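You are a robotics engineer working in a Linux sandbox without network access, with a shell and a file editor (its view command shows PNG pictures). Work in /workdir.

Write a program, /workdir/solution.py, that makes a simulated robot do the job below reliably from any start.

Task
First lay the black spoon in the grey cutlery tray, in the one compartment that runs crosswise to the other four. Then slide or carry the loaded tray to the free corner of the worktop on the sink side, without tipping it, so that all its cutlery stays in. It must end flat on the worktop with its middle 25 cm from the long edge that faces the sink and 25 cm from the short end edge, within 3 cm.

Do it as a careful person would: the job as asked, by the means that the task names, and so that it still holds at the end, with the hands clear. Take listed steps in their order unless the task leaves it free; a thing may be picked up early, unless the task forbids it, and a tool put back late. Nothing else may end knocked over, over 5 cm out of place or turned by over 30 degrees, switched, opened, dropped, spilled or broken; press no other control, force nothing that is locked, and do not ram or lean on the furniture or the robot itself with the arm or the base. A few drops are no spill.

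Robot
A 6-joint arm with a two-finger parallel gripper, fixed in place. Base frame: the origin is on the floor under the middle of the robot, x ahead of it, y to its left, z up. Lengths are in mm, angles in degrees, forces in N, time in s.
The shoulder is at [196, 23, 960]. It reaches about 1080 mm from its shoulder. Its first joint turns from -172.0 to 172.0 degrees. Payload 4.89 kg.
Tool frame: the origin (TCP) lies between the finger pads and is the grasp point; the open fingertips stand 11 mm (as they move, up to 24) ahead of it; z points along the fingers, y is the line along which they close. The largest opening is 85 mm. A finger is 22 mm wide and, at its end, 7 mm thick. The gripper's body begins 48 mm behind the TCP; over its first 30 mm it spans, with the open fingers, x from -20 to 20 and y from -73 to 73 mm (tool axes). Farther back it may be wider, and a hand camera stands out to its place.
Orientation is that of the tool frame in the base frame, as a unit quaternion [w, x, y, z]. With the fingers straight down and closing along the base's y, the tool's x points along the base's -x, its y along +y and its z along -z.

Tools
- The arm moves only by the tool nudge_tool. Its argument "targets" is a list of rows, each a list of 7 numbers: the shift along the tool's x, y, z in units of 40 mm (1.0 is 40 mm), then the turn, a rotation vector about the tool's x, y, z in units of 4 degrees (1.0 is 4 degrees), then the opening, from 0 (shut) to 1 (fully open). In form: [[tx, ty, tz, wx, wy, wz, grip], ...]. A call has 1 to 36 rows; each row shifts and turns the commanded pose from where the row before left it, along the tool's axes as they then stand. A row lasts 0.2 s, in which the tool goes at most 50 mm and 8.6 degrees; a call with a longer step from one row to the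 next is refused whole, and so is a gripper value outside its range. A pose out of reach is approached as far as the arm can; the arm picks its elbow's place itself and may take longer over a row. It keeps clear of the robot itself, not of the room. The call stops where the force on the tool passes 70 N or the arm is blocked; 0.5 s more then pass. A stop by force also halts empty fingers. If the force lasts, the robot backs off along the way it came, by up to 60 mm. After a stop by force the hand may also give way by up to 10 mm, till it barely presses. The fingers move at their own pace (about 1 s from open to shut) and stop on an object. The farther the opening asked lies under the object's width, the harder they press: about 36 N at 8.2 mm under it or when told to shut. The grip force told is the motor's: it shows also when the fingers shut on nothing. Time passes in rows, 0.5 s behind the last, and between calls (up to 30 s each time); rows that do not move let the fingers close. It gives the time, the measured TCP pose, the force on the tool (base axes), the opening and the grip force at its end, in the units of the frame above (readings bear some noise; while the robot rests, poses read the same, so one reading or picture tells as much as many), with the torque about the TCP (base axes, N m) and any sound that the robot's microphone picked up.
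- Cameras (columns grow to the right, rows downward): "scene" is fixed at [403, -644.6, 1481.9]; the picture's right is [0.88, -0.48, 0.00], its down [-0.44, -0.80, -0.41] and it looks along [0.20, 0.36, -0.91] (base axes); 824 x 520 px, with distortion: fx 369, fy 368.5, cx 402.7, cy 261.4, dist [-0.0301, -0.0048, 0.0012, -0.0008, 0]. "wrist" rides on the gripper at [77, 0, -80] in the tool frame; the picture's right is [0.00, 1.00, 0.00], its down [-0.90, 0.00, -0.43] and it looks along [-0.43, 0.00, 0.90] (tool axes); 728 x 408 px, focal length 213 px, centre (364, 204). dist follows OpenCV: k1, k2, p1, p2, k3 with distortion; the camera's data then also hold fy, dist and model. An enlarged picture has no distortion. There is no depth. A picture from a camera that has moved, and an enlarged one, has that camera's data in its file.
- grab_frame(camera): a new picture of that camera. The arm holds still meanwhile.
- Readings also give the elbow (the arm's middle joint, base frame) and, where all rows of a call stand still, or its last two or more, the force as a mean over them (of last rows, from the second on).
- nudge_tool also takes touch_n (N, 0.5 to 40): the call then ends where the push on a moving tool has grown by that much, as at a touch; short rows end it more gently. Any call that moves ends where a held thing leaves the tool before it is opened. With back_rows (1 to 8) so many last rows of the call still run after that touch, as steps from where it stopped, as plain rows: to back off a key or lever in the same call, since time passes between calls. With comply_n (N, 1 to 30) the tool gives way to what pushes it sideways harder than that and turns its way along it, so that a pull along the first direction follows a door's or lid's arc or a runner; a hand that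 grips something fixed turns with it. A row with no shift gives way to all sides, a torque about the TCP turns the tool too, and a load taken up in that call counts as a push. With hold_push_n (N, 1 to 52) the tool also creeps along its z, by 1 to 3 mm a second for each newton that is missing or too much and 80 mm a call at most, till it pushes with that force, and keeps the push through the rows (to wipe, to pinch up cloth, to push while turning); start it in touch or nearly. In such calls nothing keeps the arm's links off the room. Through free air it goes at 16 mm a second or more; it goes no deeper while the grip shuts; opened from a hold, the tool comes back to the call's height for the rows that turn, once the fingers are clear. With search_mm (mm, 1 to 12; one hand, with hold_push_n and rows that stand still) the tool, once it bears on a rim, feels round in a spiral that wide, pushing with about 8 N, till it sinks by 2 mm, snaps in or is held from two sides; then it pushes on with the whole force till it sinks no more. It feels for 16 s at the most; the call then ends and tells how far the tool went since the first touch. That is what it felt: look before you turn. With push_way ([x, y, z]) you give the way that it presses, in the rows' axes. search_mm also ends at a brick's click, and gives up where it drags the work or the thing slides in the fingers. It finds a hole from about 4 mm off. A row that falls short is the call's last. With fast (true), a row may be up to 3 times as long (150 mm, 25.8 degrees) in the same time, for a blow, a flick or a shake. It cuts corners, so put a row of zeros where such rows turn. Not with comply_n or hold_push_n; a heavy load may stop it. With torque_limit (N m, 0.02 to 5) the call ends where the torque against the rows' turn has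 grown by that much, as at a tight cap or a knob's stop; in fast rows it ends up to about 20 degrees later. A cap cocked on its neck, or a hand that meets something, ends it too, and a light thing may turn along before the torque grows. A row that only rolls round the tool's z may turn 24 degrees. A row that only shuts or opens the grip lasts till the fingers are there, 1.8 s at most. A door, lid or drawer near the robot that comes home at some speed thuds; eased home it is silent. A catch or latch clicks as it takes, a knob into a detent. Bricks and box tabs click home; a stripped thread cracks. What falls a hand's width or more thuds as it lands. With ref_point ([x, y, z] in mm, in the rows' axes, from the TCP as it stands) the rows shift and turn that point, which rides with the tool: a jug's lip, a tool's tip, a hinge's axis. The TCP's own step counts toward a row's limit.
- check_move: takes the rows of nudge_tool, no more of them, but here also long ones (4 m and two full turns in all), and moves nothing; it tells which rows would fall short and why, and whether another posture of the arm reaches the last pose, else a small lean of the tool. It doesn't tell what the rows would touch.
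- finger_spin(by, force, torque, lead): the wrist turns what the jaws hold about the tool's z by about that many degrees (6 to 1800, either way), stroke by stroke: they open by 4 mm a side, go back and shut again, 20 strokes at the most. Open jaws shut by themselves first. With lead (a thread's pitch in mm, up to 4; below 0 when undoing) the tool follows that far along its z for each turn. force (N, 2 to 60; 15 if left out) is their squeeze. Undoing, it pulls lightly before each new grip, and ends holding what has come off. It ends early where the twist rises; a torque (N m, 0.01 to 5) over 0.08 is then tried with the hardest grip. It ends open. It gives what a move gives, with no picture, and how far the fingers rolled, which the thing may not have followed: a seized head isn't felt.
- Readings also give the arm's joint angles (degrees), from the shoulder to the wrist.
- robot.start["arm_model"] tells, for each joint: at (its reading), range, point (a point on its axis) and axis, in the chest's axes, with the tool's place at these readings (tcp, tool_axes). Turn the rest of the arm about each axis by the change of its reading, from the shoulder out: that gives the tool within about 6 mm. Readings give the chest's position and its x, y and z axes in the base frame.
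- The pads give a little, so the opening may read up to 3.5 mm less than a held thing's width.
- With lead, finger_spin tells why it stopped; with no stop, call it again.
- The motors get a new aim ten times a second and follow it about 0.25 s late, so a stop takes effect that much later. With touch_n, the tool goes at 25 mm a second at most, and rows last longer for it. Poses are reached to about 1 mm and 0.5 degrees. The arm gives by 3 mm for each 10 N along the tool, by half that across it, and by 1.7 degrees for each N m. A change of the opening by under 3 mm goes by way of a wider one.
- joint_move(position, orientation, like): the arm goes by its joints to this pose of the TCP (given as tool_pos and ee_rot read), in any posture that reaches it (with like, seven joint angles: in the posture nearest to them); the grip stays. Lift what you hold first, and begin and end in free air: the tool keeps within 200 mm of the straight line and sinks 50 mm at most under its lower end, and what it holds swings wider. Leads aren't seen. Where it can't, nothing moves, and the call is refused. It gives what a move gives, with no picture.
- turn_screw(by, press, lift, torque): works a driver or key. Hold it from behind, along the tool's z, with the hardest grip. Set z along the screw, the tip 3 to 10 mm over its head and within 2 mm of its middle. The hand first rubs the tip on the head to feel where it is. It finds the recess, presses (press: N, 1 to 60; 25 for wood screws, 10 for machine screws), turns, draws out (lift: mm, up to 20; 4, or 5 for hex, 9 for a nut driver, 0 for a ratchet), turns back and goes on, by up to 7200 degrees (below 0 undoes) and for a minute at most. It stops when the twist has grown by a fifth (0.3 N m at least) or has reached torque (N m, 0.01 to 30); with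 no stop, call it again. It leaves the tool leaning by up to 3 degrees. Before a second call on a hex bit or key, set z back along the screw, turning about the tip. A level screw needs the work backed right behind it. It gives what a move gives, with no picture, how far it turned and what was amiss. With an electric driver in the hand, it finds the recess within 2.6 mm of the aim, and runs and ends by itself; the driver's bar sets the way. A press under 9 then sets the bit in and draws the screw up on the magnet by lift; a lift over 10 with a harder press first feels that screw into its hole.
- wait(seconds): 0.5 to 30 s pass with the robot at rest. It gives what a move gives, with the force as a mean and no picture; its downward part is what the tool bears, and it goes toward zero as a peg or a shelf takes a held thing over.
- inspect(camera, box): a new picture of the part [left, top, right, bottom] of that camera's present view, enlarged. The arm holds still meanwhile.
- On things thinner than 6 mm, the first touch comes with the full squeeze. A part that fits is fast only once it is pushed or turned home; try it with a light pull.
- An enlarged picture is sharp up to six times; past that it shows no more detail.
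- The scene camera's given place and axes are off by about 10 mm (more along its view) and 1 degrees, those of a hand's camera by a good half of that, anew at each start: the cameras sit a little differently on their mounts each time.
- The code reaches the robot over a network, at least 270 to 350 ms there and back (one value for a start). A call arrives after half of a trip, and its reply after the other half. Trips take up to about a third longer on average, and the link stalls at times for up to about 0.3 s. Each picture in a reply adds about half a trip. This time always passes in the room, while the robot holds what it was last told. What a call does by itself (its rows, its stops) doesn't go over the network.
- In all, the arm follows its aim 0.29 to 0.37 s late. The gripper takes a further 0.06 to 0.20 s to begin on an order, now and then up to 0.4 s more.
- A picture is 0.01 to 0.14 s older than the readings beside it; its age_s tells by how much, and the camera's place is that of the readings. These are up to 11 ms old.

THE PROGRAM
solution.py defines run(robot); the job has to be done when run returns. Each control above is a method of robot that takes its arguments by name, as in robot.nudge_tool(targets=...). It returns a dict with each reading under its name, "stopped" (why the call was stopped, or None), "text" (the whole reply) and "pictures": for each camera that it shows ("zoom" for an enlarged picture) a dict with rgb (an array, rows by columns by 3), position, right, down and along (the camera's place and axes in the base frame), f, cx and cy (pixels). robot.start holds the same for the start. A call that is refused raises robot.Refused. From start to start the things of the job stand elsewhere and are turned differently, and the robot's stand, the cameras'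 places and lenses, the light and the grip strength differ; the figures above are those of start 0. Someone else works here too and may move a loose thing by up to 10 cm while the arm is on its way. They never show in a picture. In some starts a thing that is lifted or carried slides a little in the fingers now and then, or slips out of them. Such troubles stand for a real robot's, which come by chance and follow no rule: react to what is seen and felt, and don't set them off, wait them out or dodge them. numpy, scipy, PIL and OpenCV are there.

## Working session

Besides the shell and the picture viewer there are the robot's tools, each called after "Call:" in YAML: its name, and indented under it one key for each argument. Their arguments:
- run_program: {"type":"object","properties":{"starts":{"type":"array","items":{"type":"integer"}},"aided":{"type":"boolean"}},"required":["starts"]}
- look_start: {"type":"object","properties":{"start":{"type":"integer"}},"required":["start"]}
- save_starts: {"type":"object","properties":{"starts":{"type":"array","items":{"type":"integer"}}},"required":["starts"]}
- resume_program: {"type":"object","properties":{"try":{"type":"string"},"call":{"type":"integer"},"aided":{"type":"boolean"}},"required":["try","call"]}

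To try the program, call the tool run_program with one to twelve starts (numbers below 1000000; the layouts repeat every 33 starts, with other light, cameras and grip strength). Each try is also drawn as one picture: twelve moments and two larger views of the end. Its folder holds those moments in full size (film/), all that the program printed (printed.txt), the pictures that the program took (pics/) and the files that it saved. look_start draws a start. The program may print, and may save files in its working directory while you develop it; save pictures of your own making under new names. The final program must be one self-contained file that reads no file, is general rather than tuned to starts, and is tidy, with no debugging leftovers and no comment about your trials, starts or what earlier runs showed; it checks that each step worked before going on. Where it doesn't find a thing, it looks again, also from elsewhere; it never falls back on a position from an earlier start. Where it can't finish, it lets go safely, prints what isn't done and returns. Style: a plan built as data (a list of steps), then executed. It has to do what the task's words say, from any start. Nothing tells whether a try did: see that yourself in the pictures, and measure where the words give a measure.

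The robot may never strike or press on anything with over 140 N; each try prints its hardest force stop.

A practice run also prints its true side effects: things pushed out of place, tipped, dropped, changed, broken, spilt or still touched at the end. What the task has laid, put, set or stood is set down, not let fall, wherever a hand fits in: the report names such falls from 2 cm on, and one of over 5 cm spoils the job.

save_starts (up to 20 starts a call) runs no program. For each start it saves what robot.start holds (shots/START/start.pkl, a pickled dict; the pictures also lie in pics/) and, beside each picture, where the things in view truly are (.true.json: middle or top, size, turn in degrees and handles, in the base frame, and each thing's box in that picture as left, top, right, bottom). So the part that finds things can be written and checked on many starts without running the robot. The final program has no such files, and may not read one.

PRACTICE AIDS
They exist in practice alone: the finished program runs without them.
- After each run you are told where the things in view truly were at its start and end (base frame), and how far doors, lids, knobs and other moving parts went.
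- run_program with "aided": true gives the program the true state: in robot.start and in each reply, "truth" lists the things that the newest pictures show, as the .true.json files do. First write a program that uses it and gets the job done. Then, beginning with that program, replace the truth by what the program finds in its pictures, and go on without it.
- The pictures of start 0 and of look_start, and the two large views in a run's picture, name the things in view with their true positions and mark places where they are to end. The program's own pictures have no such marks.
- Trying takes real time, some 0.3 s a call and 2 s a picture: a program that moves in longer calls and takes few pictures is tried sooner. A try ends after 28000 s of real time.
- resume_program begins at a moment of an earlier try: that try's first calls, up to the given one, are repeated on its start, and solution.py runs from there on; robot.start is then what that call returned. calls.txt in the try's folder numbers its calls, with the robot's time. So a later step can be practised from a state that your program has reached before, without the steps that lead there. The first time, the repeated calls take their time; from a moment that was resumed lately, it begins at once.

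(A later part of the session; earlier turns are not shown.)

```bash
cd /workdir; ls; ls dev; cat dev/build.sh; wc -l dev/p*.py
```

```text
dev
dev_bak_013
pics
runs
shots
solution.py
start0
aided.py
base.py
build.sh
cal.pkl
caltail.py
core.py
crop.py
data.py
drop.py
fit1.py
fit2.py
fp.pkl
geo.py
layouts.pkl
lib_motion.py
m.png
mont.py
mounts.pkl
moves.py
ov.py
p1_head.py
p2_vision.py
p3_arm.py
p4_job.py
probe.py
reach.py
rect.py
scenes0.png
scenes1.png
scenes2.png
scenes3.png
scenes4.png
scenes5.png
sheet.py
show.py
sp.py
sub.py
t_askew.py
t_cal.py
t_cal2.py
t_dbg.py
t_fp.py
t_fp2.py
t_inplace.py
t_layer.py
t_lie.py
t_loc.py
t_ms.py
t_plan.py
t_push.py
t_reach.py
t_res.py
t_sight.py
t_sp.py
t_vis.py
tail.py
tr.py
tr.sh
v1.py
vis.py
#!/bin/bash
cd /workdir; cat dev/p1_head.py dev/p2_vision.py dev/p3_arm.py dev/p4_job.py > dev/core.py
cat dev/core.py "$@" > solution.py; python -c "import ast;ast.parse(open('solution.py').read())"; wc -l solution.py
  129 dev/p1_head.py
  318 dev/p2_vision.py
  186 dev/p3_arm.py
  366 dev/p4_job.py
    8 dev/probe.py
 1007 total
```

```bash
cd /workdir; cat dev/p1_head.py dev/p2_vision.py
```

```text
"""Lay the black spoon in the cutlery tray, then slide the tray to the worktop's free corner.

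Everything is found with the hand camera, by fitting the known outlines of the tray, the spoon
and the worktop's corner to its pictures. The robot stands in the aisle on the sink side, with
the worktop's free end to its left. Lengths are in mm, angles in degrees, forces in N.
"""
import copy
import itertools
from collections import Counter
from contextlib import suppress
from dataclasses import dataclass
from typing import Callable, Optional

import cv2
import numpy as np
from numpy.linalg import norm
from scipy.ndimage import gaussian_filter1d, maximum_filter
from scipy.optimize import least_squares
from scipy.spatial.transform import Rotation

UP = np.array([0.0, 0.0, 1.0])

# The goal, from the worktop's corner: x runs in from the long edge, y out over the end edge.
GOAL = np.array([250.0, -250.0, 0.0])
GOAL_TOLERANCE = 12.0

# The tray, from the middle of its underside; the crosswise compartment lies toward -y.
TRAY_HALF = np.array([145.0, 180.0])
RIM_WIDTH, WALL_WIDTH, RIM_HEIGHT = 7.5, 11.0, 50.0
DIVIDERS_X, CROSS_DIVIDER_Y, DIVIDER_HEIGHT = (0.0, -68.0, 68.0), -105.5, 47.0
FLOOR_HEIGHT = 4.0
COMPARTMENT = np.array([0.0, -139.0, FLOOR_HEIGHT])

# The spoon, from the surface under its middle; the bowl lies toward +x.
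BOWL = np.array([73.5, 0.0, 11.0])
BOWL_RADII = np.array([27.5, 20.0])
HANDLE_X = (-101.0, -90.0, -70.0, -50.0, -30.0, -10.0, 10.0, 30.0, 46.0)
HANDLE_Z = (2.0, 3.0, 6.0, 10.0, 14.0, 17.5, 19.5, 16.0, 11.0)
HANDLE_HALF_WIDTH = (3.0, 5.3, 5.3, 4.6, 3.8, 3.2, 2.7, 2.6, 3.5)
# It rests upright, upside down or against a wall on either side: roll, pitch, its frame's height.
SPOON_RESTS = ((0.0, 0.0, 0.0), (180.0, 5.7, 21.5), (78.0, -4.5, 11.5), (-78.0, -4.5, 11.5))

# The arm and its hand.
SHOULDER = np.array([60.0, 0.0, 960.0])  # on the first joint's axis
WRIST_SIDE, WRIST_LINK, HAND_LENGTH = 134.0, 100.0, 242.0
LONGEST_STRETCH = 803.0  # shoulder to wrist, with the elbow still a little bent
WRIST_RANGE = 160.0
DOWNWARD = np.diag([-1.0, 1.0, -1.0])
FULL_OPENING, RELEASE_OPENING = 85.0, 16.0
FINGERTIP = np.array([0.0, 0.0, 24.0])
FINGER_OUT = (0.0, 7.0, 11.0, 18.0, 32.0, 60.0)  # a finger's outer side: so far from its pad ...
FINGER_UP = (0.0, 0.0, 36.0, 42.0, 45.0, 70.0)  # ... it is so far behind the tip
CAMERA = np.array([77.0, 0.0, -80.0])
SIGHT = np.array([-0.12, 0.0, 0.99])  # the middle of what the camera sees past the fingers
FREE_ROWS = 220  # picture rows that the fingers never cover
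MOUNT_SLACK = np.array([5.0, 5.0, 5.0, 0.5, 0.5, 0.5])

# How the hand moves: mm a row, and the lift that takes it and its load over the tray's rim.
TRAVEL, CARRY, CREEP = 45.0, 30.0, 4.0
LIFT = 70.0 * UP
SMALL_LIFT = 12.0 * UP

# Where to look. The worktop's height only aims the first look; it is then felt.
USUAL_WORKTOP_HEIGHT = 900.0
CORNER_SPOTS = ((520.0, 240.0), (620.0, 240.0), (520.0, 400.0), (420.0, 100.0), (620.0, 60.0))
TRAY_SPOTS = ((280.0, -650.0), (160.0, -750.0), (400.0, -650.0), (250.0, -300.0), (250.0, -1000.0))
CALIBRATION_VIEWS = ((-140.0, 400.0, 0.0), (140.0, 400.0, 0.0), (0.0, 220.0, 0.0),
                     (0.0, 400.0, -100.0), (0.0, 400.0, 80.0))  # to the side, distance, yaw
SPOON_SPOTS = ((170.0, -330.0), (340.0, -330.0), (250.0, 0.0), (80.0, -150.0), (170.0, -600.0),
               (340.0, -600.0), (420.0, 0.0), (250.0, 300.0))  # from the edge, and from the tray


class Setback(Exception):
    """A step did not work out."""


# ---------------------------------------------------------------- geometry

def turn(order, *angles):
    return Rotation.from_euler(order, angles, degrees=True).as_matrix().reshape(3, 3)


def twist(rotation_vector):
    return Rotation.from_rotvec(rotation_vector, degrees=True).as_matrix()


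def heading(vector):
    return np.degrees(np.arctan2(vector[1], vector[0]))


def nearest(angle, reference, period=360.0):
    return angle - period * round((angle - reference) / period)


def unit(vectors):
    return vectors / norm(vectors, axis=-1, keepdims=True)


@dataclass(frozen=True)
class Pose:
    """A frame: its origin, and its axes as the columns of a matrix."""
    origin: np.ndarray
    axes: np.ndarray

    @classmethod
    def level(cls, origin, yaw):
        return cls(np.asarray(origin, float), turn("z", yaw))

    @property
    def yaw(self):
        return heading(self.axes[:, 0])

    def world(self, points):
        return self.origin + np.asarray(points) @ self.axes.T

    def local(self, points):
        return (np.asarray(points) - self.origin) @ self.axes

    def shifted(self, by):
        return Pose(self.origin + by, self.axes)

    def flat_at(self, height):
        return Pose.level([*self.origin[:2], height], self.yaw)

    def carrying(self, inner):
        """The pose in the base frame of a frame given in this one."""
        return Pose(self.world(inner.origin), self.axes @ inner.axes)


# ---------------------------------------------------------------- seeing

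class View:
    """A picture of the hand camera, with layers that hardly depend on the light."""

    def __init__(self, picture, mount):
        self.picture = picture
        rgb = cv2.GaussianBlur(picture["rgb"].astype(np.float32), (0, 0), 0.6) + 8.0
        grey, log = rgb.mean(axis=2), np.log(rgb)
        bright = grey / cv2.GaussianBlur(grey, (0, 0), 8.0)
        blue = 3.0 * (log[..., 2] - log[..., 0])
        self.layers = {"light": log.mean(axis=2), "spoon": -bright, "worktop": blue,
                       "tray": bright - blue}
        self.told = Pose(np.asarray(picture["position"], float),
                         np.column_stack([picture[k] for k in ("right", "down", "along")]))
        self.camera = self.mounted(mount).camera

    def mounted(self, mount):
        """The same view, with the camera shifted and turned on its mount."""
        view = copy.copy(self)
        view.camera = self.told.carrying(Pose(mount[:3], twist(mount[3:])))
        return view

    def project(self, points):
        rays = self.camera.local(points)
        centre = np.array([self.picture["cx"], self.picture["cy"]]) - 0.5
        return self.picture["f"] * rays[..., :2] / np.maximum(rays[..., 2:], 1e-3) + centre

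    def sample(self, layer, points):
        """The layer's values where these points show; NaN where they are out of sight."""
        pixels = np.clip(self.project(points), -9.0, 9999.0).astype(np.float32)
        values = cv2.remap(self.layers[layer][:FREE_ROWS], pixels.reshape(-1, *pixels.shape[-2:]),
                           None, cv2.INTER_LINEAR, borderValue=np.nan)
        return values.reshape(pixels.shape[:-1])

    def plan_grid(self, height, yaw, cell, radius):
        """A level square grid of points under the camera, at that height."""
        ticks = np.arange(-radius, radius + cell / 2, cell)
        x, y = np.meshgrid(ticks, ticks, indexing="ij")
        under = Pose.level([*self.camera.origin[:2], height], yaw)
        return under.world(np.dstack([x, y, np.zeros_like(x)]))


@dataclass(frozen=True)
class Outline:
    """Short pieces of edge on a thing; across each, the layer falls along the normal."""
    layer: str
    points: np.ndarray
    normals: np.ndarray
    groups: np.ndarray  # each group of pieces has to match by itself
    piece: float
    least_fall: float
    far_side_only: bool  # a piece shows only where its normal points away from the camera


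def straight_edges(layer, lines, piece=30.0):
    """An outline of lines (axis of the normal, its sign, place, from, to, height)."""
    points, normals = [], []
    for axis, sign, place, start, end, height in lines:
        count = round((end - start) / piece)
        for along in start + (np.arange(count) + 0.5) * (end - start) / count:
            points.append([along, place, height] if axis else [place, along, height])
            normals.append(sign * np.eye(3)[axis])
    normals = np.array(normals)
    return Outline(layer, np.array(points), normals, normals[:, 0] != 0.0, piece, 0.04, True)


def tray_outline():
    rim, divider, half_thick = RIM_HEIGHT - 3.0, DIVIDER_HEIGHT - 2.5, 1.9  # edges are rounded
    lines = []
    for sign in (-1, 1):
        for axis in (0, 1):
            side = TRAY_HALF[1 - axis] - 18.0
            lines.append((axis, sign, sign * TRAY_HALF[axis], -side, side, rim))
            lines.append((axis, -sign, sign * (TRAY_HALF[axis] - RIM_WIDTH), -side, side, rim))
        lines += [(0, sign, x + sign * half_thick, -103.0, 165.0, divider) for x in DIVIDERS_X]
        lines.append((1, sign, CROSS_DIVIDER_Y + sign * half_thick, -135.0, 135.0, divider))
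    return straight_edges("tray", lines)


def corner_outline():
    lines = [(0, -1, 0.0, -400.0, -40.0, -3.0), (1, 1, 0.0, 40.0, 400.0, -3.0)]
    return straight_edges("worktop", lines)


def handle_points(frame, x):
    x = np.asarray(x, float)
    return frame.world(np.stack([x, np.zeros_like(x), np.interp(x, HANDLE_X, HANDLE_Z)], axis=-1))


@dataclass(frozen=True)
class Lie(Outline):
    """The spoon's outline from above, for one way of resting on a surface."""
    frame: Pose  # the spoon's own frame, from the surface
    spine: np.ndarray  # points along the handle's middle
    bowl: np.ndarray  # points within the bowl


def spoon_outline(roll, pitch, height):
    frame = Pose(height * UP, turn("YX", pitch, roll))
    _, flat, edgewise = frame.axes[1]
    x = np.arange(-88.0, 40.0, 11.0)
    spine = handle_points(frame, x)
    left = unit(np.cross(UP, handle_points(frame, x + 1.0) - spine))
    half = np.hypot(flat * np.interp(x, HANDLE_X, HANDLE_HALF_WIDTH), 1.5 * edgewise)[:, None]

    around = np.radians(np.arange(-135.0, 136.0, 18.0))
    circle = np.column_stack([np.cos(around), np.sin(around), np.zeros_like(around)])
    radii = np.full_like(circle, BOWL_RADII[0])
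    radii[:, 1] = np.hypot(flat * BOWL_RADII[1], BOWL[2] * edgewise * (edgewise * around < 0.0))
    rim = frame.world(BOWL) + circle * radii

    points = np.vstack([spine + half * left, spine - half * left, rim])
    return Lie("spoon", points, np.vstack([left, -left, unit(circle / radii)]),
               np.zeros(len(points)), 6.0, 0.06, False,
               frame, spine, 0.7 * rim + 0.3 * rim.mean(axis=0))


TRAY, CORNER = tray_outline(), corner_outline()
LIES = [spoon_outline(*way) for way in SPOON_RESTS]


@dataclass(frozen=True)
class Edges:
    """The pieces of an outline that are in sight in one view, and the edges found near them."""
    points: np.ndarray
    groups: np.ndarray
    pixels: np.ndarray
    normals: np.ndarray  # in the picture
    scale: np.ndarray  # pixels per mm across the edge
    found: np.ndarray

    def misfit(self, view, pose):
        return np.sum((view.project(pose.world(self.points)) - self.pixels) * self.normals, axis=1)

    def match(self, view, pose):
        """The share of pieces that lie on an edge, in the worst group."""
        hit = self.found & (np.abs(self.misfit(view, pose)) < np.maximum(1.6, 2.8 * self.scale))
        groups = [hit[self.groups == group] for group in np.unique(self.groups)]
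        return min((group.mean() for group in groups if len(group) >= 4), default=0.0)

    def gaps(self, view, pose):
        """How far each piece lies from its edge, in mm and 3 at the most."""
        return np.where(self.found, np.minimum(np.abs(self.misfit(view, pose)) / self.scale, 3), 3)


def find_edges(view, outline, pose, reach):
    """Look for each piece's edge, up to `reach` either way from where the pose puts it."""
    points, normals = pose.world(outline.points), outline.normals @ pose.axes.T
    tangents = np.cross(pose.axes[:, 2], normals)
    offsets = np.arange(-reach - 2.0, reach + 2.1, 0.5)
    along = np.linspace(-0.45, 0.45, 13) * outline.piece
    patches = (points[:, None, None] + normals[:, None, None] * offsets[:, None, None]
               + tangents[:, None, None] * along[:, None])
    profiles = view.sample(outline.layer, patches).mean(axis=2)

    pixels = view.project(points)
    across = unit(view.project(points + tangents) - pixels + 1e-9) @ [[0.0, 1.0], [-1.0, 0.0]]
    scale = np.abs(np.sum((view.project(points + normals) - pixels) * across, axis=1))
    seen = np.isfinite(profiles).all(axis=1) & (scale > 0.22)
    if outline.far_side_only:
        seen &= np.sum((points - view.camera.origin) * normals, axis=1) > 0.0

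    fall = -2.0 * gaussian_filter1d(profiles[seen], 1.2, axis=1, order=1, mode="nearest")
    peak = np.argmax((fall * np.exp(-0.5 * (offsets / reach) ** 2))[:, 1:-1], axis=1) + 1
    before, top, after = (fall[np.arange(len(peak)), peak + k] for k in (-1, 0, 1))
    curve = np.minimum(before - 2.0 * top + after, -1e-6)
    offset = offsets[peak] + 0.5 * np.clip(0.5 * (before - after) / curve, -1.0, 1.0)
    return Edges(outline.points[seen], outline.groups[seen],
                 view.project(points[seen] + normals[seen] * offset[:, None]),
                 across[seen], scale[seen], top / scale[seen] > outline.least_fall)


@dataclass(frozen=True)
class Fit:
    outline: Outline
    pose: Pose
    mount: Optional[np.ndarray] = None
    seen: int = 0  # pieces of the outline in sight
    match: float = 0.0  # in the worst view
    gap: float = np.inf  # between the pieces and their edges, on average

    @property
    def score(self):
        return self.seen * (2.0 * self.match - 1.0)

    def good(self, seen, match):
        return self.seen >= seen and self.match >= match


def fit(views, outline, guess, slack, reaches=(9.0, 5.0, 3.0), mount=None):
    """Fit the outline's pose to the views, and with `mount` the camera's mount as well.

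    The slack says how far x, y, z, yaw and pitch may be expected to stray from the guess.
    """
    slack = np.concatenate([slack, MOUNT_SLACK * (mount is not None)])
    free = slack > 0.0

    def unpack(amounts):
        change = np.zeros(len(slack))
        change[free] = amounts * slack[free]
        pose = Pose(guess.origin + change[:3], guess.axes @ turn("ZY", *change[3:5]))
        if mount is None:
            return pose, None, views
        return pose, mount + change[5:], [view.mounted(mount + change[5:]) for view in views]

    def residuals(amounts, edges):
        pose, _, posed = unpack(amounts)
        misfits = [e.misfit(view, pose)[e.found] for e, view in zip(edges, posed)]
        return np.concatenate([*misfits, 0.4 * amounts])

    amounts = np.zeros(free.sum())
    for reach in reaches:
        pose, _, posed = unpack(amounts)
        edges = [find_edges(view, outline, pose, reach) for view in posed]
        amounts = least_squares(residuals, amounts, args=(edges,), loss="cauchy",
                                f_scale=reach / 5.0, max_nfev=15).x

    pose, new_mount, posed = unpack(amounts)
    edges = [find_edges(view, outline, pose, 5.0) for view in posed]
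    gaps = np.concatenate([e.gaps(view, pose) for e, view in zip(edges, posed)])
    match = min(e.match(view, pose) for e, view in zip(edges, posed))
    return Fit(outline, pose, new_mount, len(gaps), match, gaps.sum() / max(len(gaps), 1))


def strongest_peaks(image, spacing, count):
    peaks = map(tuple, np.argwhere((image == maximum_filter(image, spacing)) & (image > 0.0)))
    return sorted(peaks, key=lambda peak: -image[peak])[:count]


def straight_guesses(view, outline, height, yaws):
    """The level poses at that height where an outline of straight edges shows best."""
    cell, radius, margin = 4.0, 560.0, 110
    size = int(2 * radius / cell) + 1
    ticks = np.arange(size) - size // 2
    guesses = []
    for yaw in yaws:
        grid = view.plan_grid(height + outline.points[:, 2].mean(), yaw, cell, radius)
        plan = view.sample(outline.layer, grid)
        falls = {}
        for axis in (0, 1):
            away = np.expand_dims(np.sign(ticks), 1 - axis).astype(np.float32)
            fall = np.tanh(np.nan_to_num(-np.gradient(plan, axis=axis) * away) / 0.08)
            fall = cv2.blur(fall, (11, 1) if axis == 0 else (1, 11))
            fall = cv2.dilate(fall, np.ones((2, 1) if axis == 0 else (1, 2)))
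            for sign in (-1, 1):
                falls[axis, sign] = np.pad(fall * (away == sign), margin)
        score = np.zeros((size, size), np.float32)
        for point, normal in zip(outline.points, outline.normals):
            axis = int(abs(normal[1]))
            i, j = np.round(point[:2] / cell).astype(int) + margin
            score += falls[axis, int(normal[axis])][i:i + size, j:j + size]
        guesses += [(score[peak], Pose.level([*grid[peak][:2], height], yaw))
                    for peak in strongest_peaks(score, 5, 5)]
    return [pose for _, pose in sorted(guesses, key=lambda guess: -guess[0])[:14]]


def locate(view, outline, height, yaws, height_slack, expected):
    """Fit an outline of straight edges: where it is expected, or else wherever it shows best."""
    slack = [30.0, 30.0, height_slack, 5.0, 0.0]
    fits = [fit([view], outline, expected.flat_at(height), slack)] if expected else []
    if not (fits and fits[0].good(17, 0.87)):
        fits += [fit([view], outline, guess, slack)
                 for guess in straight_guesses(view, outline, height, yaws)]
    return max(fits, key=lambda found: found.score, default=Fit(outline, expected))


def dark_blobs(view, height):
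    """The middles of the dark patches at that height that are about as large as a spoon's bowl."""
    cell = 3.0
    grid = view.plan_grid(height, 0.0, cell, 600.0)
    plan = -view.sample("light", grid)
    inside = cv2.blur(np.nan_to_num(plan, nan=-9.0), (7, 7))
    outside = cv2.blur(np.nan_to_num(plan, nan=0.0), (3, 3))
    ring = [np.roll(outside, np.round(turn("z", a)[:2, 0] * 36.0 / cell).astype(int), (0, 1))
            for a in range(0, 360, 30)]
    around = np.sort(ring, axis=0)[-4]
    for peak in strongest_peaks(inside - around - 0.25, 13, 8):
        dark, middle = grid[plan > (inside[peak] + around[peak]) / 2.0], grid[peak]
        for _ in range(5):
            middle = dark[norm(dark - middle, axis=1) < 32.0].mean(axis=0)
        yield middle


def spoon_guesses(view, height):
    """Ways of lying and poses at that height where a dark bowl has a dark line running from it."""
    blobs = list(dark_blobs(view, height + BOWL[2]))
    turns = [turn("z", yaw) for yaw in range(0, 360, 2)]
    for lie in LIES:
        bowl = lie.frame.world(BOWL - 3.0 * UP)
        strip = lie.spine[:, None] - bowl + [[0.0, y, 0.0] for y in (-11.0, -2.0, 0.0, 2.0, 11.0)]
        strips = np.array([strip @ axes.T for axes in turns])
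        for blob in blobs:
            dark = -view.sample("light", blob + strips)
            ridge = dark[..., 1:4].max(axis=-1) - np.maximum(dark[..., 0], dark[..., 4])
            score = np.clip(np.nan_to_num(ridge), -0.2, 0.6).mean(axis=1)
            if score.max() > 0.08:
                axes = turns[np.argmax(score)]
                yield lie, Pose(blob - axes @ bowl, axes).flat_at(height)


def looks_black(view, found):
    """Whether a fitted spoon is darker than what lies round it, along most of its outline."""
    lie = found.outline
    spine, bowl, outside = (view.sample("light", found.pose.world(points))
                            for points in (lie.spine, lie.bowl, lie.points + 6.0 * lie.normals))
    black_bowl = np.mean(bowl < np.median(view.layers["light"][:FREE_ROWS]) - 1.1) >= 0.5
    steps = outside - np.concatenate([spine, spine, bowl])
    return np.mean(steps[np.isfinite(steps)] > (0.25 if black_bowl else 0.55)) >= 0.75


def sight_spoon(view, height):
    """The fits of a black spoon that rests at that height, the best first."""
    fits = [fit([view], lie, guess, [15.0, 15.0, 0.0, 8.0, 0.0])
            for lie, guess in spoon_guesses(view, height)]
    fits = [found for found in fits if found.good(25, 0.65) and looks_black(view, found)]
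    return sorted(fits, key=lambda found: -found.score)
```

```bash
cd /workdir; cat dev/p3_arm.py dev/p4_job.py
```

```text
# ---------------------------------------------------------------- moving

def bearing(tool):
    """The first joint's angle for this pose of the tool."""
    wrist = tool.world(-HAND_LENGTH * UP) - SHOULDER
    return heading(wrist) - np.degrees(np.arcsin(min(1.0, WRIST_SIDE / norm(wrist[:2]))))


def tool_axes(yaw, lean):
    """Fingers down, turned by the yaw, then leant by a level rotation vector."""
    return twist(lean) @ turn("z", yaw) @ DOWNWARD


def attitude(tool):
    """The tool's yaw, counted the way that the last joint can turn, and its lean."""
    axis = np.cross(-UP, tool.axes[:, 2])
    lean = axis * np.degrees(np.arcsin(min(1.0, norm(axis)))) / max(norm(axis), 1e-9)
    return nearest(heading(-twist(-lean) @ tool.axes[:, 0]), bearing(tool)), lean


def in_reach(tool):
    side = turn("z", bearing(tool))[:, 1]
    link = unit(np.cross(tool.axes[:, 2], side))
    wrist = tool.world(-HAND_LENGTH * UP) - WRIST_SIDE * side - WRIST_LINK * link
    return (norm(wrist - SHOULDER) < LONGEST_STRETCH
            and abs(attitude(tool)[0] - bearing(tool)) < WRIST_RANGE)


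def aim(point, target, yaw, lean=np.zeros(3)):
    """A pose that puts a point of the tool at the target, leant outward as far as reach needs."""
    outward = np.cross(unit((target - SHOULDER) * [1.0, 1.0, 0.0]), UP)
    for extra in range(0, 50, 2):
        axes = tool_axes(yaw, lean + extra * outward)
        tool = Pose(target - axes @ point, axes)
        if in_reach(tool):
            return tool
    raise Setback("the place is out of reach")


class Hand:
    """The gripper, moved along straight lines in the base frame."""

    def __init__(self, robot):
        self.robot, self.readings, self.opening = robot, robot.start, FULL_OPENING

    @property
    def pose(self):
        w, x, y, z = self.readings["ee_rot"]
        return Pose(np.array(self.readings["tool_pos"], float),
                    Rotation.from_quat([x, y, z, w]).as_matrix())

    @property
    def tip(self):
        return self.pose.world(FINGERTIP)

    @property
    def holding(self):
        return self.opening == 0.0 and self.readings["width"] > 1.2

    def send(self, steps, **options):
        rows = [[*map(float, step), self.opening / FULL_OPENING] for step in steps]
        self.readings = self.robot.nudge_tool(targets=rows, **options)
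        return self.readings["stopped"]

    def fingers(self, opening):
        self.opening = opening
        self.send(np.zeros((3, 6)))

    def pinch(self, thing):
        self.fingers(0.0)
        if not self.holding or self.readings["width"] > 11.0:
            raise Setback(f"the fingers shut to {self.readings['width']} mm, not on the {thing}")

    def move(self, goal, pace=TRAVEL, touch=None):
        """Go straight to the goal; with `touch`, stop at that force. Tells the way left to go."""
        start = self.pose
        (yaw, lean), (goal_yaw, goal_lean) = attitude(start), attitude(goal)
        shift = goal.origin - start.origin
        swing = abs(goal_yaw - yaw) + norm(goal_lean - lean)
        count = int(max(norm(shift), 5.5 * swing) / pace) + 1
        axes = [tool_axes(yaw + part * (goal_yaw - yaw), lean + part * (goal_lean - lean))
                for part in np.linspace(0.0, 1.0, count + 1)]
        steps = [[*(shift / count) @ a / 40.0,
                  *Rotation.from_matrix(a.T @ b).as_rotvec(degrees=True) / 4.0]
                 for a, b in zip(axes, axes[1:])] + [np.zeros(6)] * 2
        options = {"touch_n": touch} if touch else {}
        for part in np.array_split(steps, len(steps) // 36 + 1):
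            stopped = self.send(part, **options)
            if stopped:
                break
        left = norm(goal.origin - self.pose.origin)
        if stopped and "as much as was asked" not in stopped:
            raise Setback(stopped)
        if not stopped and left > 15.0:
            raise Setback(f"the arm fell {left:.0f} mm short")
        return left

    def settle_at(self, goal, pace=TRAVEL):
        if self.move(goal, pace) > 0.7:
            self.move(goal, pace)

    def rise_to(self, height):
        if self.tip[2] < height - 5.0:
            above = np.array([*self.tip[:2], height])
            self.move(aim(FINGERTIP, above, *attitude(self.pose)), CARRY / 2.0)


# ---------------------------------------------------------------- choosing a grip

def hand_underside(opening):
    """Points under the camera and under the fingers as they shut, in the tool's frame."""
    span = np.arange(-60.0 - opening / 2.0, 60.5 + opening / 2.0)
    x, y = (grid.ravel() for grid in np.meshgrid((-11.0, 0.0, 11.0), span))
    behind = np.interp(np.abs(y) - opening / 2.0, FINGER_OUT, FINGER_UP)
    fingers = FINGERTIP + np.column_stack([x, y, -behind])
    camera = CAMERA + list(itertools.product(range(-15, 16, 10), range(-20, 21, 5), [10]))
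    return np.vstack([fingers, camera])


def inside_tray(points):
    """How far points in the tray's frame lie inside its outer rim; below 0 outside."""
    return np.min(TRAY_HALF - np.abs(points[..., :2]), axis=-1)


def headroom(tool, opening, tray, margin=2.5):
    """How much lower the hand could go before it meets the tray or the worktop."""
    points = tray.local(tool.world(hand_underside(opening)))
    x, y, z = points.T
    inside, lengthwise = inside_tray(points), y > CROSS_DIVIDER_Y
    from_divider = np.where(lengthwise, np.abs(x[:, None] - DIVIDERS_X).min(axis=1), np.inf)
    from_divider = np.minimum(from_divider, np.abs(y - CROSS_DIVIDER_Y))
    heights = np.select(
        [inside < -margin, inside < WALL_WIDTH + margin, from_divider < 2.0 + margin],
        [0.0, RIM_HEIGHT + 4.0, DIVIDER_HEIGHT + 4.0], FLOOR_HEIGHT)
    return np.min(z - heights)


@dataclass(frozen=True)
class Grasp:
    """A way to take the spoon by its handle."""
    lie: Lie
    along: float
    tip_height: float
    opening: float
    pitch: float = 0.0
    roll: float = 0.0
    flip: float = 0.0

    @property
    def handle(self):
        return handle_points(self.lie.frame, self.along)

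    @property
    def depth(self):
        """How far the fingertips reach down past the handle."""
        return self.handle[2] - self.tip_height

    def cost(self, along, tip_height, opening):
        return (0.02 * (self.along - along) ** 2 + abs(self.tip_height - tip_height)
                + 0.3 * abs(self.opening - opening) + 0.02 * self.pitch ** 2 + 0.1 * self.roll ** 2)

    def on(self, spoon, held=False):
        """The tool's pose on the spoon. Once held, the handle lies square to the pads."""
        back, ahead = handle_points(self.lie.frame, [self.along - 10.0, self.along + 10.0])
        axes = (turn("z", heading(ahead - back))
                @ turn("XYZ", 0.0 if held else self.roll, self.pitch, self.flip) @ DOWNWARD)
        return spoon.carrying(Pose(self.handle + axes @ (self.depth * UP - FINGERTIP), axes))

    def laying(self, tray):
        """The tool's poses in reach that lay the spoon in the compartment, with room to open."""
        aside = self.handle * [0.0, 1.0, 0.0]
        for yaw in (0.0, 180.0):
            place = tray.carrying(Pose.level(COMPARTMENT, yaw))
            tool = self.on(Pose(place.world(-aside), place.axes), held=True)
            short = max(0.0, -headroom(tool, RELEASE_OPENING, tray))
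            if short < 16.0 and in_reach(tool.shifted(LIFT)):
                yield tool.shifted(short * UP)


WAYS_TO_GRASP = list(itertools.product(
    (5.0, -10.0, 20.0, -30.0, -50.0), (8.0, 12.0, 4.0, 1.0), (30.0, 20.0, 14.0), range(-36, 37, 6),
    (0.0, -5.0, 5.0, -10.0, 10.0, -17.0, 17.0, -25.0, 25.0), (0.0, 180.0)))
# Each attempt favours the next of these: place along the handle, height of the tips, opening.
FAVOURED_GRASPS = ((5.0, 8.0, 30.0), (5.0, 1.0, 30.0), (-10.0, 4.0, 20.0), (20.0, 1.0, 20.0))


# ---------------------------------------------------------------- what is known

class Job:
    """The hand, and what it has found out so far."""

    def __init__(self, robot):
        self.robot, self.hand = robot, Hand(robot)
        self.mount = np.zeros(6)
        self.level = USUAL_WORKTOP_HEIGHT
        self.corner = self.tray = self.spoon = self.lie = self.grasp = None
        self.attempts = Counter()  # at gripping the spoon, in the compartment and out of it
        self.taken_from = None  # the tool's pose where the spoon in it was lifted

    def view(self):
        return View(self.robot.grab_frame(camera="wrist")["pictures"]["wrist"], self.mount)

    def look(self, spot, distance, yaw, above=0.0):
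        target = np.array([spot[0], spot[1], self.level + above])
        self.hand.move(aim(CAMERA + distance * SIGHT, target, yaw))
        return self.view()

    def confirm(self, outline, pose, thing):
        """The thing's pose as it shows from here, provided that it has stayed where it was."""
        found = fit([self.view()], outline, pose, [3.0, 3.0, 0.0, 1.5, 0.0], (6.0, 4.0, 3.0))
        if found.seen < 8:
            return pose
        if found.match < 0.6 or norm(found.pose.origin - pose.origin) > 9.0:
            raise Setback(f"the {thing} does not show where it was")
        return found.pose

    def rise(self):
        self.hand.rise_to(self.level + LIFT[2] + 5.0)

    def spoon_in_compartment(self):
        points = self.tray.local(self.spoon.world(self.lie.points))
        return bool(np.all((inside_tray(points) > 0.0) & (points[:, 1] < CROSS_DIVIDER_Y + 4.0)
                           & (points[:, 2] < RIM_HEIGHT - 10.0)))


# ---------------------------------------------------------------- the steps

def find_corner(job, height_slack=0.0):
    spots = [job.corner.world([170.0, -110.0, 0.0])] if job.corner else []
    for spot in [*spots, *CORNER_SPOTS]:
        view = job.look(spot, 460.0, 90.0)
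        found = locate(view, CORNER, job.level, range(-30, 31, 3), height_slack, job.corner)
        if found.good(17, 0.85):
            job.corner = found.pose
            return
    raise Setback("no corner shows")


def feel_worktop(job):
    """Touch the bare worktop near the corner with the fingertips."""
    hand = job.hand
    hand.fingers(0.0)
    above = aim(FINGERTIP, job.corner.world([130.0, -120.0, 60.0]), 0.0)
    hand.move(above)
    if hand.move(above.shifted(-120.0 * UP), CREEP, touch=3.0) < 3.0:
        raise Setback("the fingertips met nothing")
    job.level = hand.tip[2]
    job.rise()


def find_tray(job):
    """Find the tray, and measure it in a view from over its middle."""
    spots = [job.tray] if job.tray else []
    for spot in spots + [job.corner.carrying(Pose.level([x, y, 0.0], 0.0)) for x, y in TRAY_SPOTS]:
        for _ in range(3):
            view = job.look(spot.origin, 400.0, nearest(spot.yaw, 0.0, 180.0), RIM_HEIGHT)
            found = locate(view, TRAY, job.level, range(0, 360, 3), 8.0, job.tray)
            if not found.good(22, 0.6):
                break
            if found.good(56, 0.72) and norm((found.pose.origin - spot.origin)[:2]) < 40.0:
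                job.tray = found.pose.flat_at(job.level)
                return
            spot = found.pose
    raise Setback("no tray shows")


def calibrate(job):
    """Work out how the camera sits on its mount, from views of the tray from several sides."""
    views = [job.look(job.tray.origin + [0.0, aside, 0.0], distance, yaw, RIM_HEIGHT)
             for aside, distance, yaw in CALIBRATION_VIEWS]
    slack, reaches = [20.0, 20.0, 0.0, 3.0, 0.0], (14.0, 9.0, 5.0, 3.0)
    found = fit(views, TRAY, job.tray, slack, reaches, job.mount)
    if not found.good(200, 0.65):
        raise Setback("the views of the tray do not agree")
    job.mount, job.tray = found.mount, found.pose


def measure_spoon(job, rough):
    """The spoon's fit to two close views, which also tell whether it lies on something."""
    side = rough.axes[:, 1] * (1.0 if rough.local(job.tray.origin)[1] < 0.0 else -1.0)
    yaw = nearest(rough.yaw, heading(rough.origin), 180.0)
    views = [job.look(rough.origin + offset * side, 300.0, yaw) for offset in (65.0, 0.0)]
    ranked = []
    for height in (0.0, 22.0, 45.0):
        for guess in sight_spoon(views[1], job.level + height):
            free = fit(views, guess.outline, guess.pose, [15.0, 15.0, 15.0, 5.0, 10.0])
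            in_tray = inside_tray(job.tray.local(free.pose.origin)) > WALL_WIDTH
            flat = free.pose.flat_at(job.level + FLOOR_HEIGHT * in_tray)
            resting = fit(views, guess.outline, flat, [15.0, 15.0, 0.0, 5.0, 0.0])
            ranked += [(resting.gap, resting), (free.gap + 0.2, free)]
    ranked = [(rank, found) for rank, found in ranked if found.good(50, 0.6)]
    return min(ranked, key=lambda pair: pair[0])[1] if ranked else None


def find_spoon(job):
    beside_tray = job.corner.local(job.tray.origin)[1]
    spots = [job.spoon.origin] if job.spoon else []
    for spot in spots + [job.corner.world([x, beside_tray + y, 0.0]) for x, y in SPOON_SPOTS]:
        with suppress(Setback):
            sighted = sight_spoon(job.look(spot, 400.0, 0.0), job.level)
            found = sighted and measure_spoon(job, sighted[0].pose)
            if found:
                job.lie, job.spoon = found.outline, found.pose
                return
    raise Setback("no black spoon shows")


def choose_grasp(job):
    """Choose the best grip that has room and reach.

    A spoon that has fallen into the compartment is taken up and set down again; it stays as it
    is only where no grip gets it.
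    """
    in_place = job.spoon_in_compartment()
    attempt = job.attempts[in_place]
    job.attempts[in_place] += 1
    favoured = FAVOURED_GRASPS[attempt % len(FAVOURED_GRASPS)]

    def cost(grasp):
        return grasp.cost(*favoured) + abs(nearest(job.spoon.yaw + grasp.flip, 0.0)) / 180.0

    def feasible(grasp):
        tool = grasp.on(job.spoon)
        return (headroom(tool, grasp.opening, job.tray) > 0.5 and in_reach(tool.shifted(LIFT))
                and any(grasp.laying(job.tray)))

    job.grasp = None
    if not (in_place and attempt >= len(FAVOURED_GRASPS)):
        grasps = (Grasp(job.lie, *way) for way in WAYS_TO_GRASP)
        grasps = sorted((grasp for grasp in grasps if grasp.depth > 3.5), key=cost)
        job.grasp = next(filter(feasible, grasps), None)


def spoon_is_hemmed_in(job):
    """Whether a wall of the tray leaves no room for the fingers at a spoon that has to be moved."""
    middle = job.tray.local(job.spoon.origin)
    on_worktop = middle[2] < 1.0
    return (inside_tray(middle) > -32.0 and not job.spoon_in_compartment()
            and (on_worktop or not job.grasp))


def draw_spoon_clear(job):
    """Set the shut fingertips into the spoon's bowl and draw it away from the wall beside it."""
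    hand = job.hand
    bowl = job.spoon.world(job.lie.frame.world(BOWL))
    middle = job.tray.local(job.spoon.origin)
    if inside_tray(middle) > RIM_WIDTH / 2.0:
        away, lean = job.tray.axes[:, 1] * np.sign(COMPARTMENT[1] - middle[1]), 0.0
        pull = away * ((job.tray.world(COMPARTMENT) - bowl) @ away + 10.0)
    else:
        axis = np.argmax(np.abs(middle[:2]) - TRAY_HALF)
        away, lean = job.tray.axes[:, axis] * np.sign(middle[axis]), 15.0
        pull = away * 60.0
    farther = max(bowl, bowl + pull, key=lambda point: norm(point - SHOULDER))
    yaw = nearest(heading(away), heading(bowl), 180.0)
    above = aim(FINGERTIP, farther + LIFT, yaw, lean * np.cross(UP, away)).shifted(bowl - farther)
    hand.fingers(0.0)
    hand.settle_at(above)
    if hand.move(above.shifted(-LIFT - BOWL[2] * UP), CREEP, touch=3.0) > 35.0:
        raise Setback("the fingertips met something above the spoon")
    hand.move(hand.pose.shifted(pull - 0.5 * UP), CREEP, touch=10.0)
    job.rise()
    for look_again in (find_tray, find_spoon, choose_grasp):
        look_again(job)
    if spoon_is_hemmed_in(job):
        raise Setback("there is still no room beside it")


def spoon_is_to_be_laid(job):
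    return job.grasp is not None or not job.spoon_in_compartment()


def grip_spoon(job):
    hand = job.hand
    if not job.grasp:
        raise Setback("no grip on it has room and reach")
    hand.fingers(job.grasp.opening)
    hand.move(job.grasp.on(job.spoon).shifted(LIFT))
    job.spoon = job.confirm(job.lie, job.spoon, "spoon")
    tool = job.grasp.on(job.spoon)
    hand.settle_at(tool.shifted(LIFT))
    if hand.move(tool, CREEP, touch=3.0) > 5.0:
        raise Setback("the fingers met something on the way down")
    job.confirm(job.lie, job.spoon, "spoon")
    hand.pinch("spoon")


def laying_pose(job):
    yaw, _ = attitude(job.hand.pose)
    tool = min(job.grasp.laying(job.tray), key=lambda t: abs(attitude(t)[0] - yaw), default=None)
    if not tool:
        raise Setback("the compartment is out of reach")
    return tool


def carry_spoon(job):
    """Lift the spoon, turn it beside the tray and bring it over the compartment."""
    hand = job.hand
    job.taken_from = hand.pose
    if job.spoon_in_compartment():
        hand.move(job.taken_from.shifted(SMALL_LIFT), CARRY / 2.0)
    else:
        above = laying_pose(job).shifted(LIFT)
        aside = [above.shifted(job.tray.axes @ [x, -90.0, 0.0]) for x in (0.0, -40.0, -80.0)]
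        hand.move(job.taken_from.shifted(LIFT), CARRY / 2.0)
        hand.move(next(filter(in_reach, aside), above), CARRY)
        hand.move(above, CARRY)
        job.tray = job.confirm(TRAY, job.tray, "tray")
    if not hand.holding:
        raise Setback("the spoon is no longer in the hand")


def lay_spoon(job):
    hand = job.hand
    if hand.move(laying_pose(job), CREEP, touch=7.0) > 12.0:
        raise Setback("the spoon met something above the compartment's floor")
    if not hand.holding:
        raise Setback("the spoon is no longer in the hand")
    hand.fingers(RELEASE_OPENING)
    job.taken_from = None
    job.rise()


def check_spoon(job):
    find_tray(job)
    job.spoon = job.tray.carrying(Pose.level(COMPARTMENT, 0.0))
    find_spoon(job)
    if not job.spoon_in_compartment():
        raise Setback("it lies elsewhere")


def tray_route(job):
    """The tray's poses on its way: square and at its distance from the long edge, then home."""
    yaw = nearest(job.corner.yaw, job.tray.yaw, 90.0)
    beside = job.corner.local(job.tray.origin)[1]
    return [Pose.level(job.corner.world([GOAL[0], y, 0.0]), yaw) for y in (beside, GOAL[1])]


def grip_tray(job):
    """Pinch a lengthwise divider from above, over the cutlery."""
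    hand = job.hand
    height = DIVIDER_HEIGHT - 15.0 + FINGERTIP[2]
    grips = [Pose(np.array([x, y, height]), tool_axes(yaw, np.zeros(3)))
             for yaw in (90.0, -90.0) for y in (-20.0, 60.0) for x in DIVIDERS_X]
    grips = [grip for grip in grips if all(in_reach(tray.carrying(grip).shifted(0.8 * LIFT))
                                           for tray in [job.tray, *tray_route(job)])]
    if not grips:
        raise Setback("the tray is out of reach")
    hand.fingers(26.0)
    hand.move(job.tray.carrying(grips[0]).shifted(0.8 * LIFT))
    job.tray = job.confirm(TRAY, job.tray, "tray")
    tool = job.tray.carrying(grips[0])
    hand.settle_at(tool.shifted(0.8 * LIFT))
    if hand.move(tool, CREEP, touch=3.0) > 5.0:
        raise Setback("the fingers met something on the way down")
    job.confirm(TRAY, job.tray, "tray")
    hand.pinch("divider")


def slide_tray(job):
    hand = job.hand
    grip = Pose(job.tray.local(hand.pose.origin), job.tray.axes.T @ hand.pose.axes)
    for tray in tray_route(job):
        if hand.move(tray.carrying(grip), CREEP, touch=25.0) > 10.0:
            raise Setback("something held the tray back")
        if not hand.holding:
            raise Setback("the tray is no longer in the hand")
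        job.tray = tray
    hand.fingers(26.0)
    job.rise()


def check_tray(job):
    find_tray(job)
    place = job.corner.local(job.tray.origin)
    print(f"The tray's middle is {place[0]:.0f} mm from the long edge "
          f"and {-place[1]:.0f} mm from the end edge.")
    if norm((place - GOAL)[:2]) > GOAL_TOLERANCE:
        raise Setback("that is too far from its place")


def let_go(job):
    """Put a lifted spoon back where it was taken from, open the hand and lift it clear."""
    hand, failures = job.hand, (Setback, job.robot.Refused)
    if hand.holding and job.taken_from:
        with suppress(*failures):
            job.rise()
            hand.move(job.taken_from.shifted(LIFT), CARRY)
            hand.move(job.taken_from, CREEP, touch=4.0)
    job.taken_from = None
    with suppress(*failures):
        if hand.holding:
            hand.fingers(max(RELEASE_OPENING, hand.readings["width"] + 8.0))
        job.rise()


# ---------------------------------------------------------------- the plan

@dataclass(frozen=True)
class Step:
    name: str
    action: Callable
    retry_from: Optional[str] = None  # the step to go back to after a setback; else this one
    tries: int = 3
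    when: Callable = lambda job: True
    optional: bool = False  # the job goes on without it once its tries are used up


PLAN = [
    Step("find the worktop's free corner", find_corner),
    Step("feel the worktop's height", feel_worktop, "find the worktop's free corner"),
    Step("find the tray", find_tray),
    Step("calibrate the hand camera", calibrate, "find the tray"),
    Step("measure the corner", find_corner),
    Step("measure the tray", find_tray),
    Step("find the spoon", find_spoon, "measure the tray"),
    Step("choose a grip on the spoon", choose_grasp),
    Step("draw the spoon clear of the wall", draw_spoon_clear, "measure the tray", 6,
         when=spoon_is_hemmed_in, optional=True),
    Step("grip the spoon", grip_spoon, "measure the tray", 20, when=spoon_is_to_be_laid),
    Step("carry the spoon to the tray", carry_spoon, "measure the tray", 20,
         when=spoon_is_to_be_laid),
    Step("lay the spoon in the compartment", lay_spoon, "measure the tray", 12,
         when=spoon_is_to_be_laid),
    Step("see the spoon in the compartment", check_spoon, "measure the tray"),
    Step("look at the tray again", find_tray),
    Step("grip the tray", grip_tray, "look at the tray again", 5),
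    Step("slide the tray to the corner", slide_tray, "look at the tray again", 5),
    Step("see the tray in its place", check_tray, "look at the tray again", 4),
    Step("see the spoon still in the compartment", check_spoon, "measure the tray", 2),
]


def run(robot):
    job, setbacks = Job(robot), Counter()
    names = [step.name for step in PLAN]
    index = 0
    while index < len(PLAN):
        step = PLAN[index]
        try:
            if setbacks[step.name] < step.tries and step.when(job):
                step.action(job)
            index += 1
        except (Setback, robot.Refused) as reason:
            print(f"Could not {step.name}: {reason}")
            let_go(job)
            setbacks[step.name] += 1
            if setbacks[step.name] >= step.tries and not step.optional:
                print("Not done:", "; ".join(names[index:]))
                return
            index = names.index(step.retry_from or step.name)
    print("Done: the spoon lies in the crosswise compartment and the tray stands at the corner.")
```

```bash
cd /workdir; cat dev/tr.sh; ls runs | tail -20; cat dev/drop.py; cat dev/tail.py
```

```text
#!/bin/bash
# tr.sh RUN [from-pattern] [to-pattern]
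sed -n "/${2:-^}/,\$p" /workdir/runs/$1/trace.txt | awk -v to="${3:-NEVERMATCH}" '$0~to{exit}1' | sed -E 's/ +/ /g; s/array//; s/stopped in row [0-9]+: //; s/\.0([],)])/\1/g; s/measure_spoon spoon/ms/; s/; the commanded.*//' | cut -c1-125
015_start20
015_start23
015_start3
015_start8
016_start10
016_start11
016_start21
016_start24
016_start25
016_start26
016_start27
016_start28
016_start3
016_start4
017_start10
017_start11
017_start21
017_start24
017_start3
017_start4

# ======== practice only: let the spoon go in an awkward place once
_LAY = np.array([[672.0, -284.0], [589.0, -252.0], [518.0, -255.0], [579.0, -377.0], [663.0, -257.0], [579.0, -273.0], [664.0, -224.0], [440.0, -474.0], [557.0, -264.0], [564.0, -200.0], [669.0, -377.0], [613.0, -393.0], [654.0, -222.0], [619.0, -324.0], [654.0, -287.0], [679.0, -366.0], [483.0, -296.0], [726.0, -262.0], [588.0, -226.0], [767.0, -314.0], [621.0, -182.0], [721.0, -303.0], [667.0, -278.0], [613.0, -274.0], [585.0, -243.0], [619.0, -331.0], [667.0, -197.0], [751.0, -232.0], [554.0, -309.0], [551.0, -300.0], [639.0, -234.0], [657.0, -349.0], [717.0, -298.0]])
_CASES = {3: (-118, -8, 52), 4: (-158, 8, 52), 10: (-118, 10, 52), 11: (-192, -10, 52), 21: (-190, 12, 52), 24: (-118, -6, 52),
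  25: (-170, 0, 70, 90), 26: (-186, 0, 70), 27: (-139, 0, 70), 28: (-165, 3, 70), 29: (-181, 2, 70), 30: (-172, -3, 70), 31: (-168, 0, 70), 32: (-183, -4, 70)}
_dropped = []
def _drop(job):
    if _dropped: return
    _dropped.append(1)
    y, yaw, h, *roll = _CASES[int(np.argmin(norm(_LAY - job.tray.origin[:2], axis=1)))]
    flip = 0.0 if abs(nearest(job.grasp.on(job.tray.carrying(Pose.level(COMPARTMENT, 0.)), True).yaw - laying_pose(job).yaw, 0)) < 90 else 180.0
    job.hand.move(job.grasp.on(job.tray.carrying(Pose(np.array([0, y, 4 + h]), turn('ZX', (-yaw if flip else yaw) + flip, 0.0))), True), CARRY)
    job.hand.fingers(50.0)
    raise Setback('practice drop')
PLAN.insert([s.name for s in PLAN].index('lay the spoon in the compartment'), Step('drop', _drop, 'measure the tray', 5, spoon_is_to_be_laid))


# ======== development tracing (not part of the final program)
import json as _json, time as _time, sys as _sys
np.set_printoptions(precision=1, suppress=True, linewidth=200)
_T = {}; _log = []; _jobs = []
def _tr(*a):
    with open('trace.txt', 'a') as f: _print(*a, file=f)
_print = print
def print(*a, **k):
    _print(*a, **k); _tr('>>>', *a)
def _err(outline, pose):
    try:
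        if isinstance(outline, Lie):
            t = _T['black spoon']; return np.r_[pose.world(outline.frame.world([0, 0, 10.5])) - t['centre'], nearest(pose.yaw - t['yaw'], 0), t['tilt']]
        if outline is TRAY:
            t = _T['cutlery tray']; return np.r_[pose.origin - [*t['centre'][:2], 914], nearest(pose.yaw - t['yaw'] + 180, 0)]
        w = _T['peninsula worktop']['top']; return np.r_[pose.origin - [w[0] - 415, w[1] + 770, 914], pose.yaw]
    except KeyError:
        return np.r_[pose.origin, pose.yaw]
def _nm(o): return 'spoon%d' % [l is o for l in LIES].index(True) if isinstance(o, Lie) else 'tray' if o is TRAY else 'corner'
def _view(self):
    r = self.robot.grab_frame(camera='wrist')
    for t in r.get('truth', []): _T[t['name']] = t
    f = _sys._getframe(1); names = []
    while f and f.f_code.co_name != 'run': names.append(f.f_code.co_name); f = f.f_back
    _log.append(dict(name=[n for n in names if not n.startswith(('_', '<'))][-1], stack=names, truth=dict(_T), mount=list(self.mount), level=float(self.level), width=self.hand.readings['width']))
    _json.dump(_log, open('log.json', 'w'))
    return View(r['pictures']['wrist'], self.mount)
Job.view = _view
_fit = fit
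def fit(views, outline, guess, slack, *a, **k):
    f = _fit(views, outline, guess, slack, *a, **k)
    caller = _sys._getframe(1).f_code.co_name
    if caller in ('confirm', 'calibrate'):
        _tr('   #%d' % (len(_log) - 1), caller, _nm(outline), _err(outline, f.pose), f.seen, round(f.match, 2), 'shift', round(norm(f.pose.origin - guess.origin), 1), f.mount if f.mount is not None else '')
    return f
_locate = locate
def locate(view, outline, *a):
    f = _locate(view, outline, *a); _tr('   #%d' % (len(_log) - 1), 'locate', _nm(outline), f.pose and _err(outline, f.pose), f.seen, round(f.match, 2)); return f
_sight = sight_spoon
def sight_spoon(view, h):
    p = _sight(view, h)
    if _sys._getframe(1).f_code.co_name == 'find_spoon': _tr('   #%d' % (len(_log) - 1), 'sight', p and (_nm(p[0].outline), _err(p[0].outline, p[0].pose), round(float(p[0].match), 2)))
    return p
_ms = measure_spoon
def measure_spoon(job, rough):
    f = _ms(job, rough); _tr('   #%d' % (len(_log) - 1), 'ms', f and (_nm(f.outline), _err(f.outline, f.pose), round(float(f.match), 2), round(float(f.gap), 2), round(float(f.pose.origin[2] - job.level), 1)))
    return f
_move = Hand.move
def _mv(self, goal, pace=TRAVEL, touch=None):
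    try:
        return _move(self, goal, pace, touch)
    finally:
        r = self.readings; e = self.pose.origin - goal.origin
        if touch or r['stopped'] or norm(e) > 6:
            _tr('   move', goal.origin, 'err', e, 'F', r['contact_force'], 'w', r['width'], 't', r['t'], (r['stopped'] or '')[:40])
Hand.move = _mv
_send = Hand.send
def _sd(self, steps, **o):
    s = _send(self, steps, **o)
    if o.get('touch_n', 0) > 20: _tr('      slide', self.readings['tool_pos'], self.readings['contact_force'])
    return s
Hand.send = _sd
def _wrap(step):
    def _act(job):
        _tr(step.name, 't', job.hand.readings['t'])
        step.action(job)
        if step.action in (choose_grasp, draw_spoon_clear): _tr('    Grasp', job.grasp and list(vars(job.grasp).values())[1:])
        if step.action is feel_worktop: _tr('    level', job.level)
        if step.action in (grip_spoon, grip_tray): _tr('    width', job.hand.readings['width'])
    return Step(step.name, _act, step.retry_from, step.tries, step.when, step.optional)
PLAN[:] = map(_wrap, PLAN)
```

```bash
cd /workdir; for s in 3 4 10 11 21 24; do echo "== $s"; cat runs/017_start$s/printed.txt | cut -c1-170; grep -c "draw the spoon" runs/017_start$s/trace.txt; done
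```

```text
== 3
Could not drop: practice drop
The tray's middle is 252 mm from the long edge and 251 mm from the end edge.
Done: the spoon lies in the crosswise compartment and the tray stands at the corner.
1
== 4
Could not drop: practice drop
The tray's middle is 248 mm from the long edge and 250 mm from the end edge.
Done: the spoon lies in the crosswise compartment and the tray stands at the corner.
1
== 10
Could not grip the spoon: the spoon does not show where it was
Could not carry the spoon to the tray: stopped in row 7: the held thing left the tool; the commanded pose is now the measured one
Could not drop: practice drop
The tray's middle is 250 mm from the long edge and 251 mm from the end edge.
Done: the spoon lies in the crosswise compartment and the tray stands at the corner.
1
== 11
Could not grip the spoon: the spoon does not show where it was
Could not carry the spoon to the tray: the spoon is no longer in the hand
Could not measure the tray: stopped in row 1: the held thing left the tool; the commanded pose is now the measured one
Could not drop: practice drop
The tray's middle is 250 mm from the long edge and 249 mm from the end edge.
Done: the spoon lies in the crosswise compartment and the tray stands at the corner.
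1
== 21
Could not grip the spoon: the spoon does not show where it was
Could not drop: practice drop
The tray's middle is 251 mm from the long edge and 247 mm from the end edge.
Done: the spoon lies in the crosswise compartment and the tray stands at the corner.
0
== 24
Could not carry the spoon to the tray: stopped in row 7: the held thing left the tool; the commanded pose is now the measured one
Could not drop: practice drop
The tray's middle is 248 mm from the long edge and 251 mm from the end edge.
Done: the spoon lies in the crosswise compartment and the tray stands at the corner.
1
```

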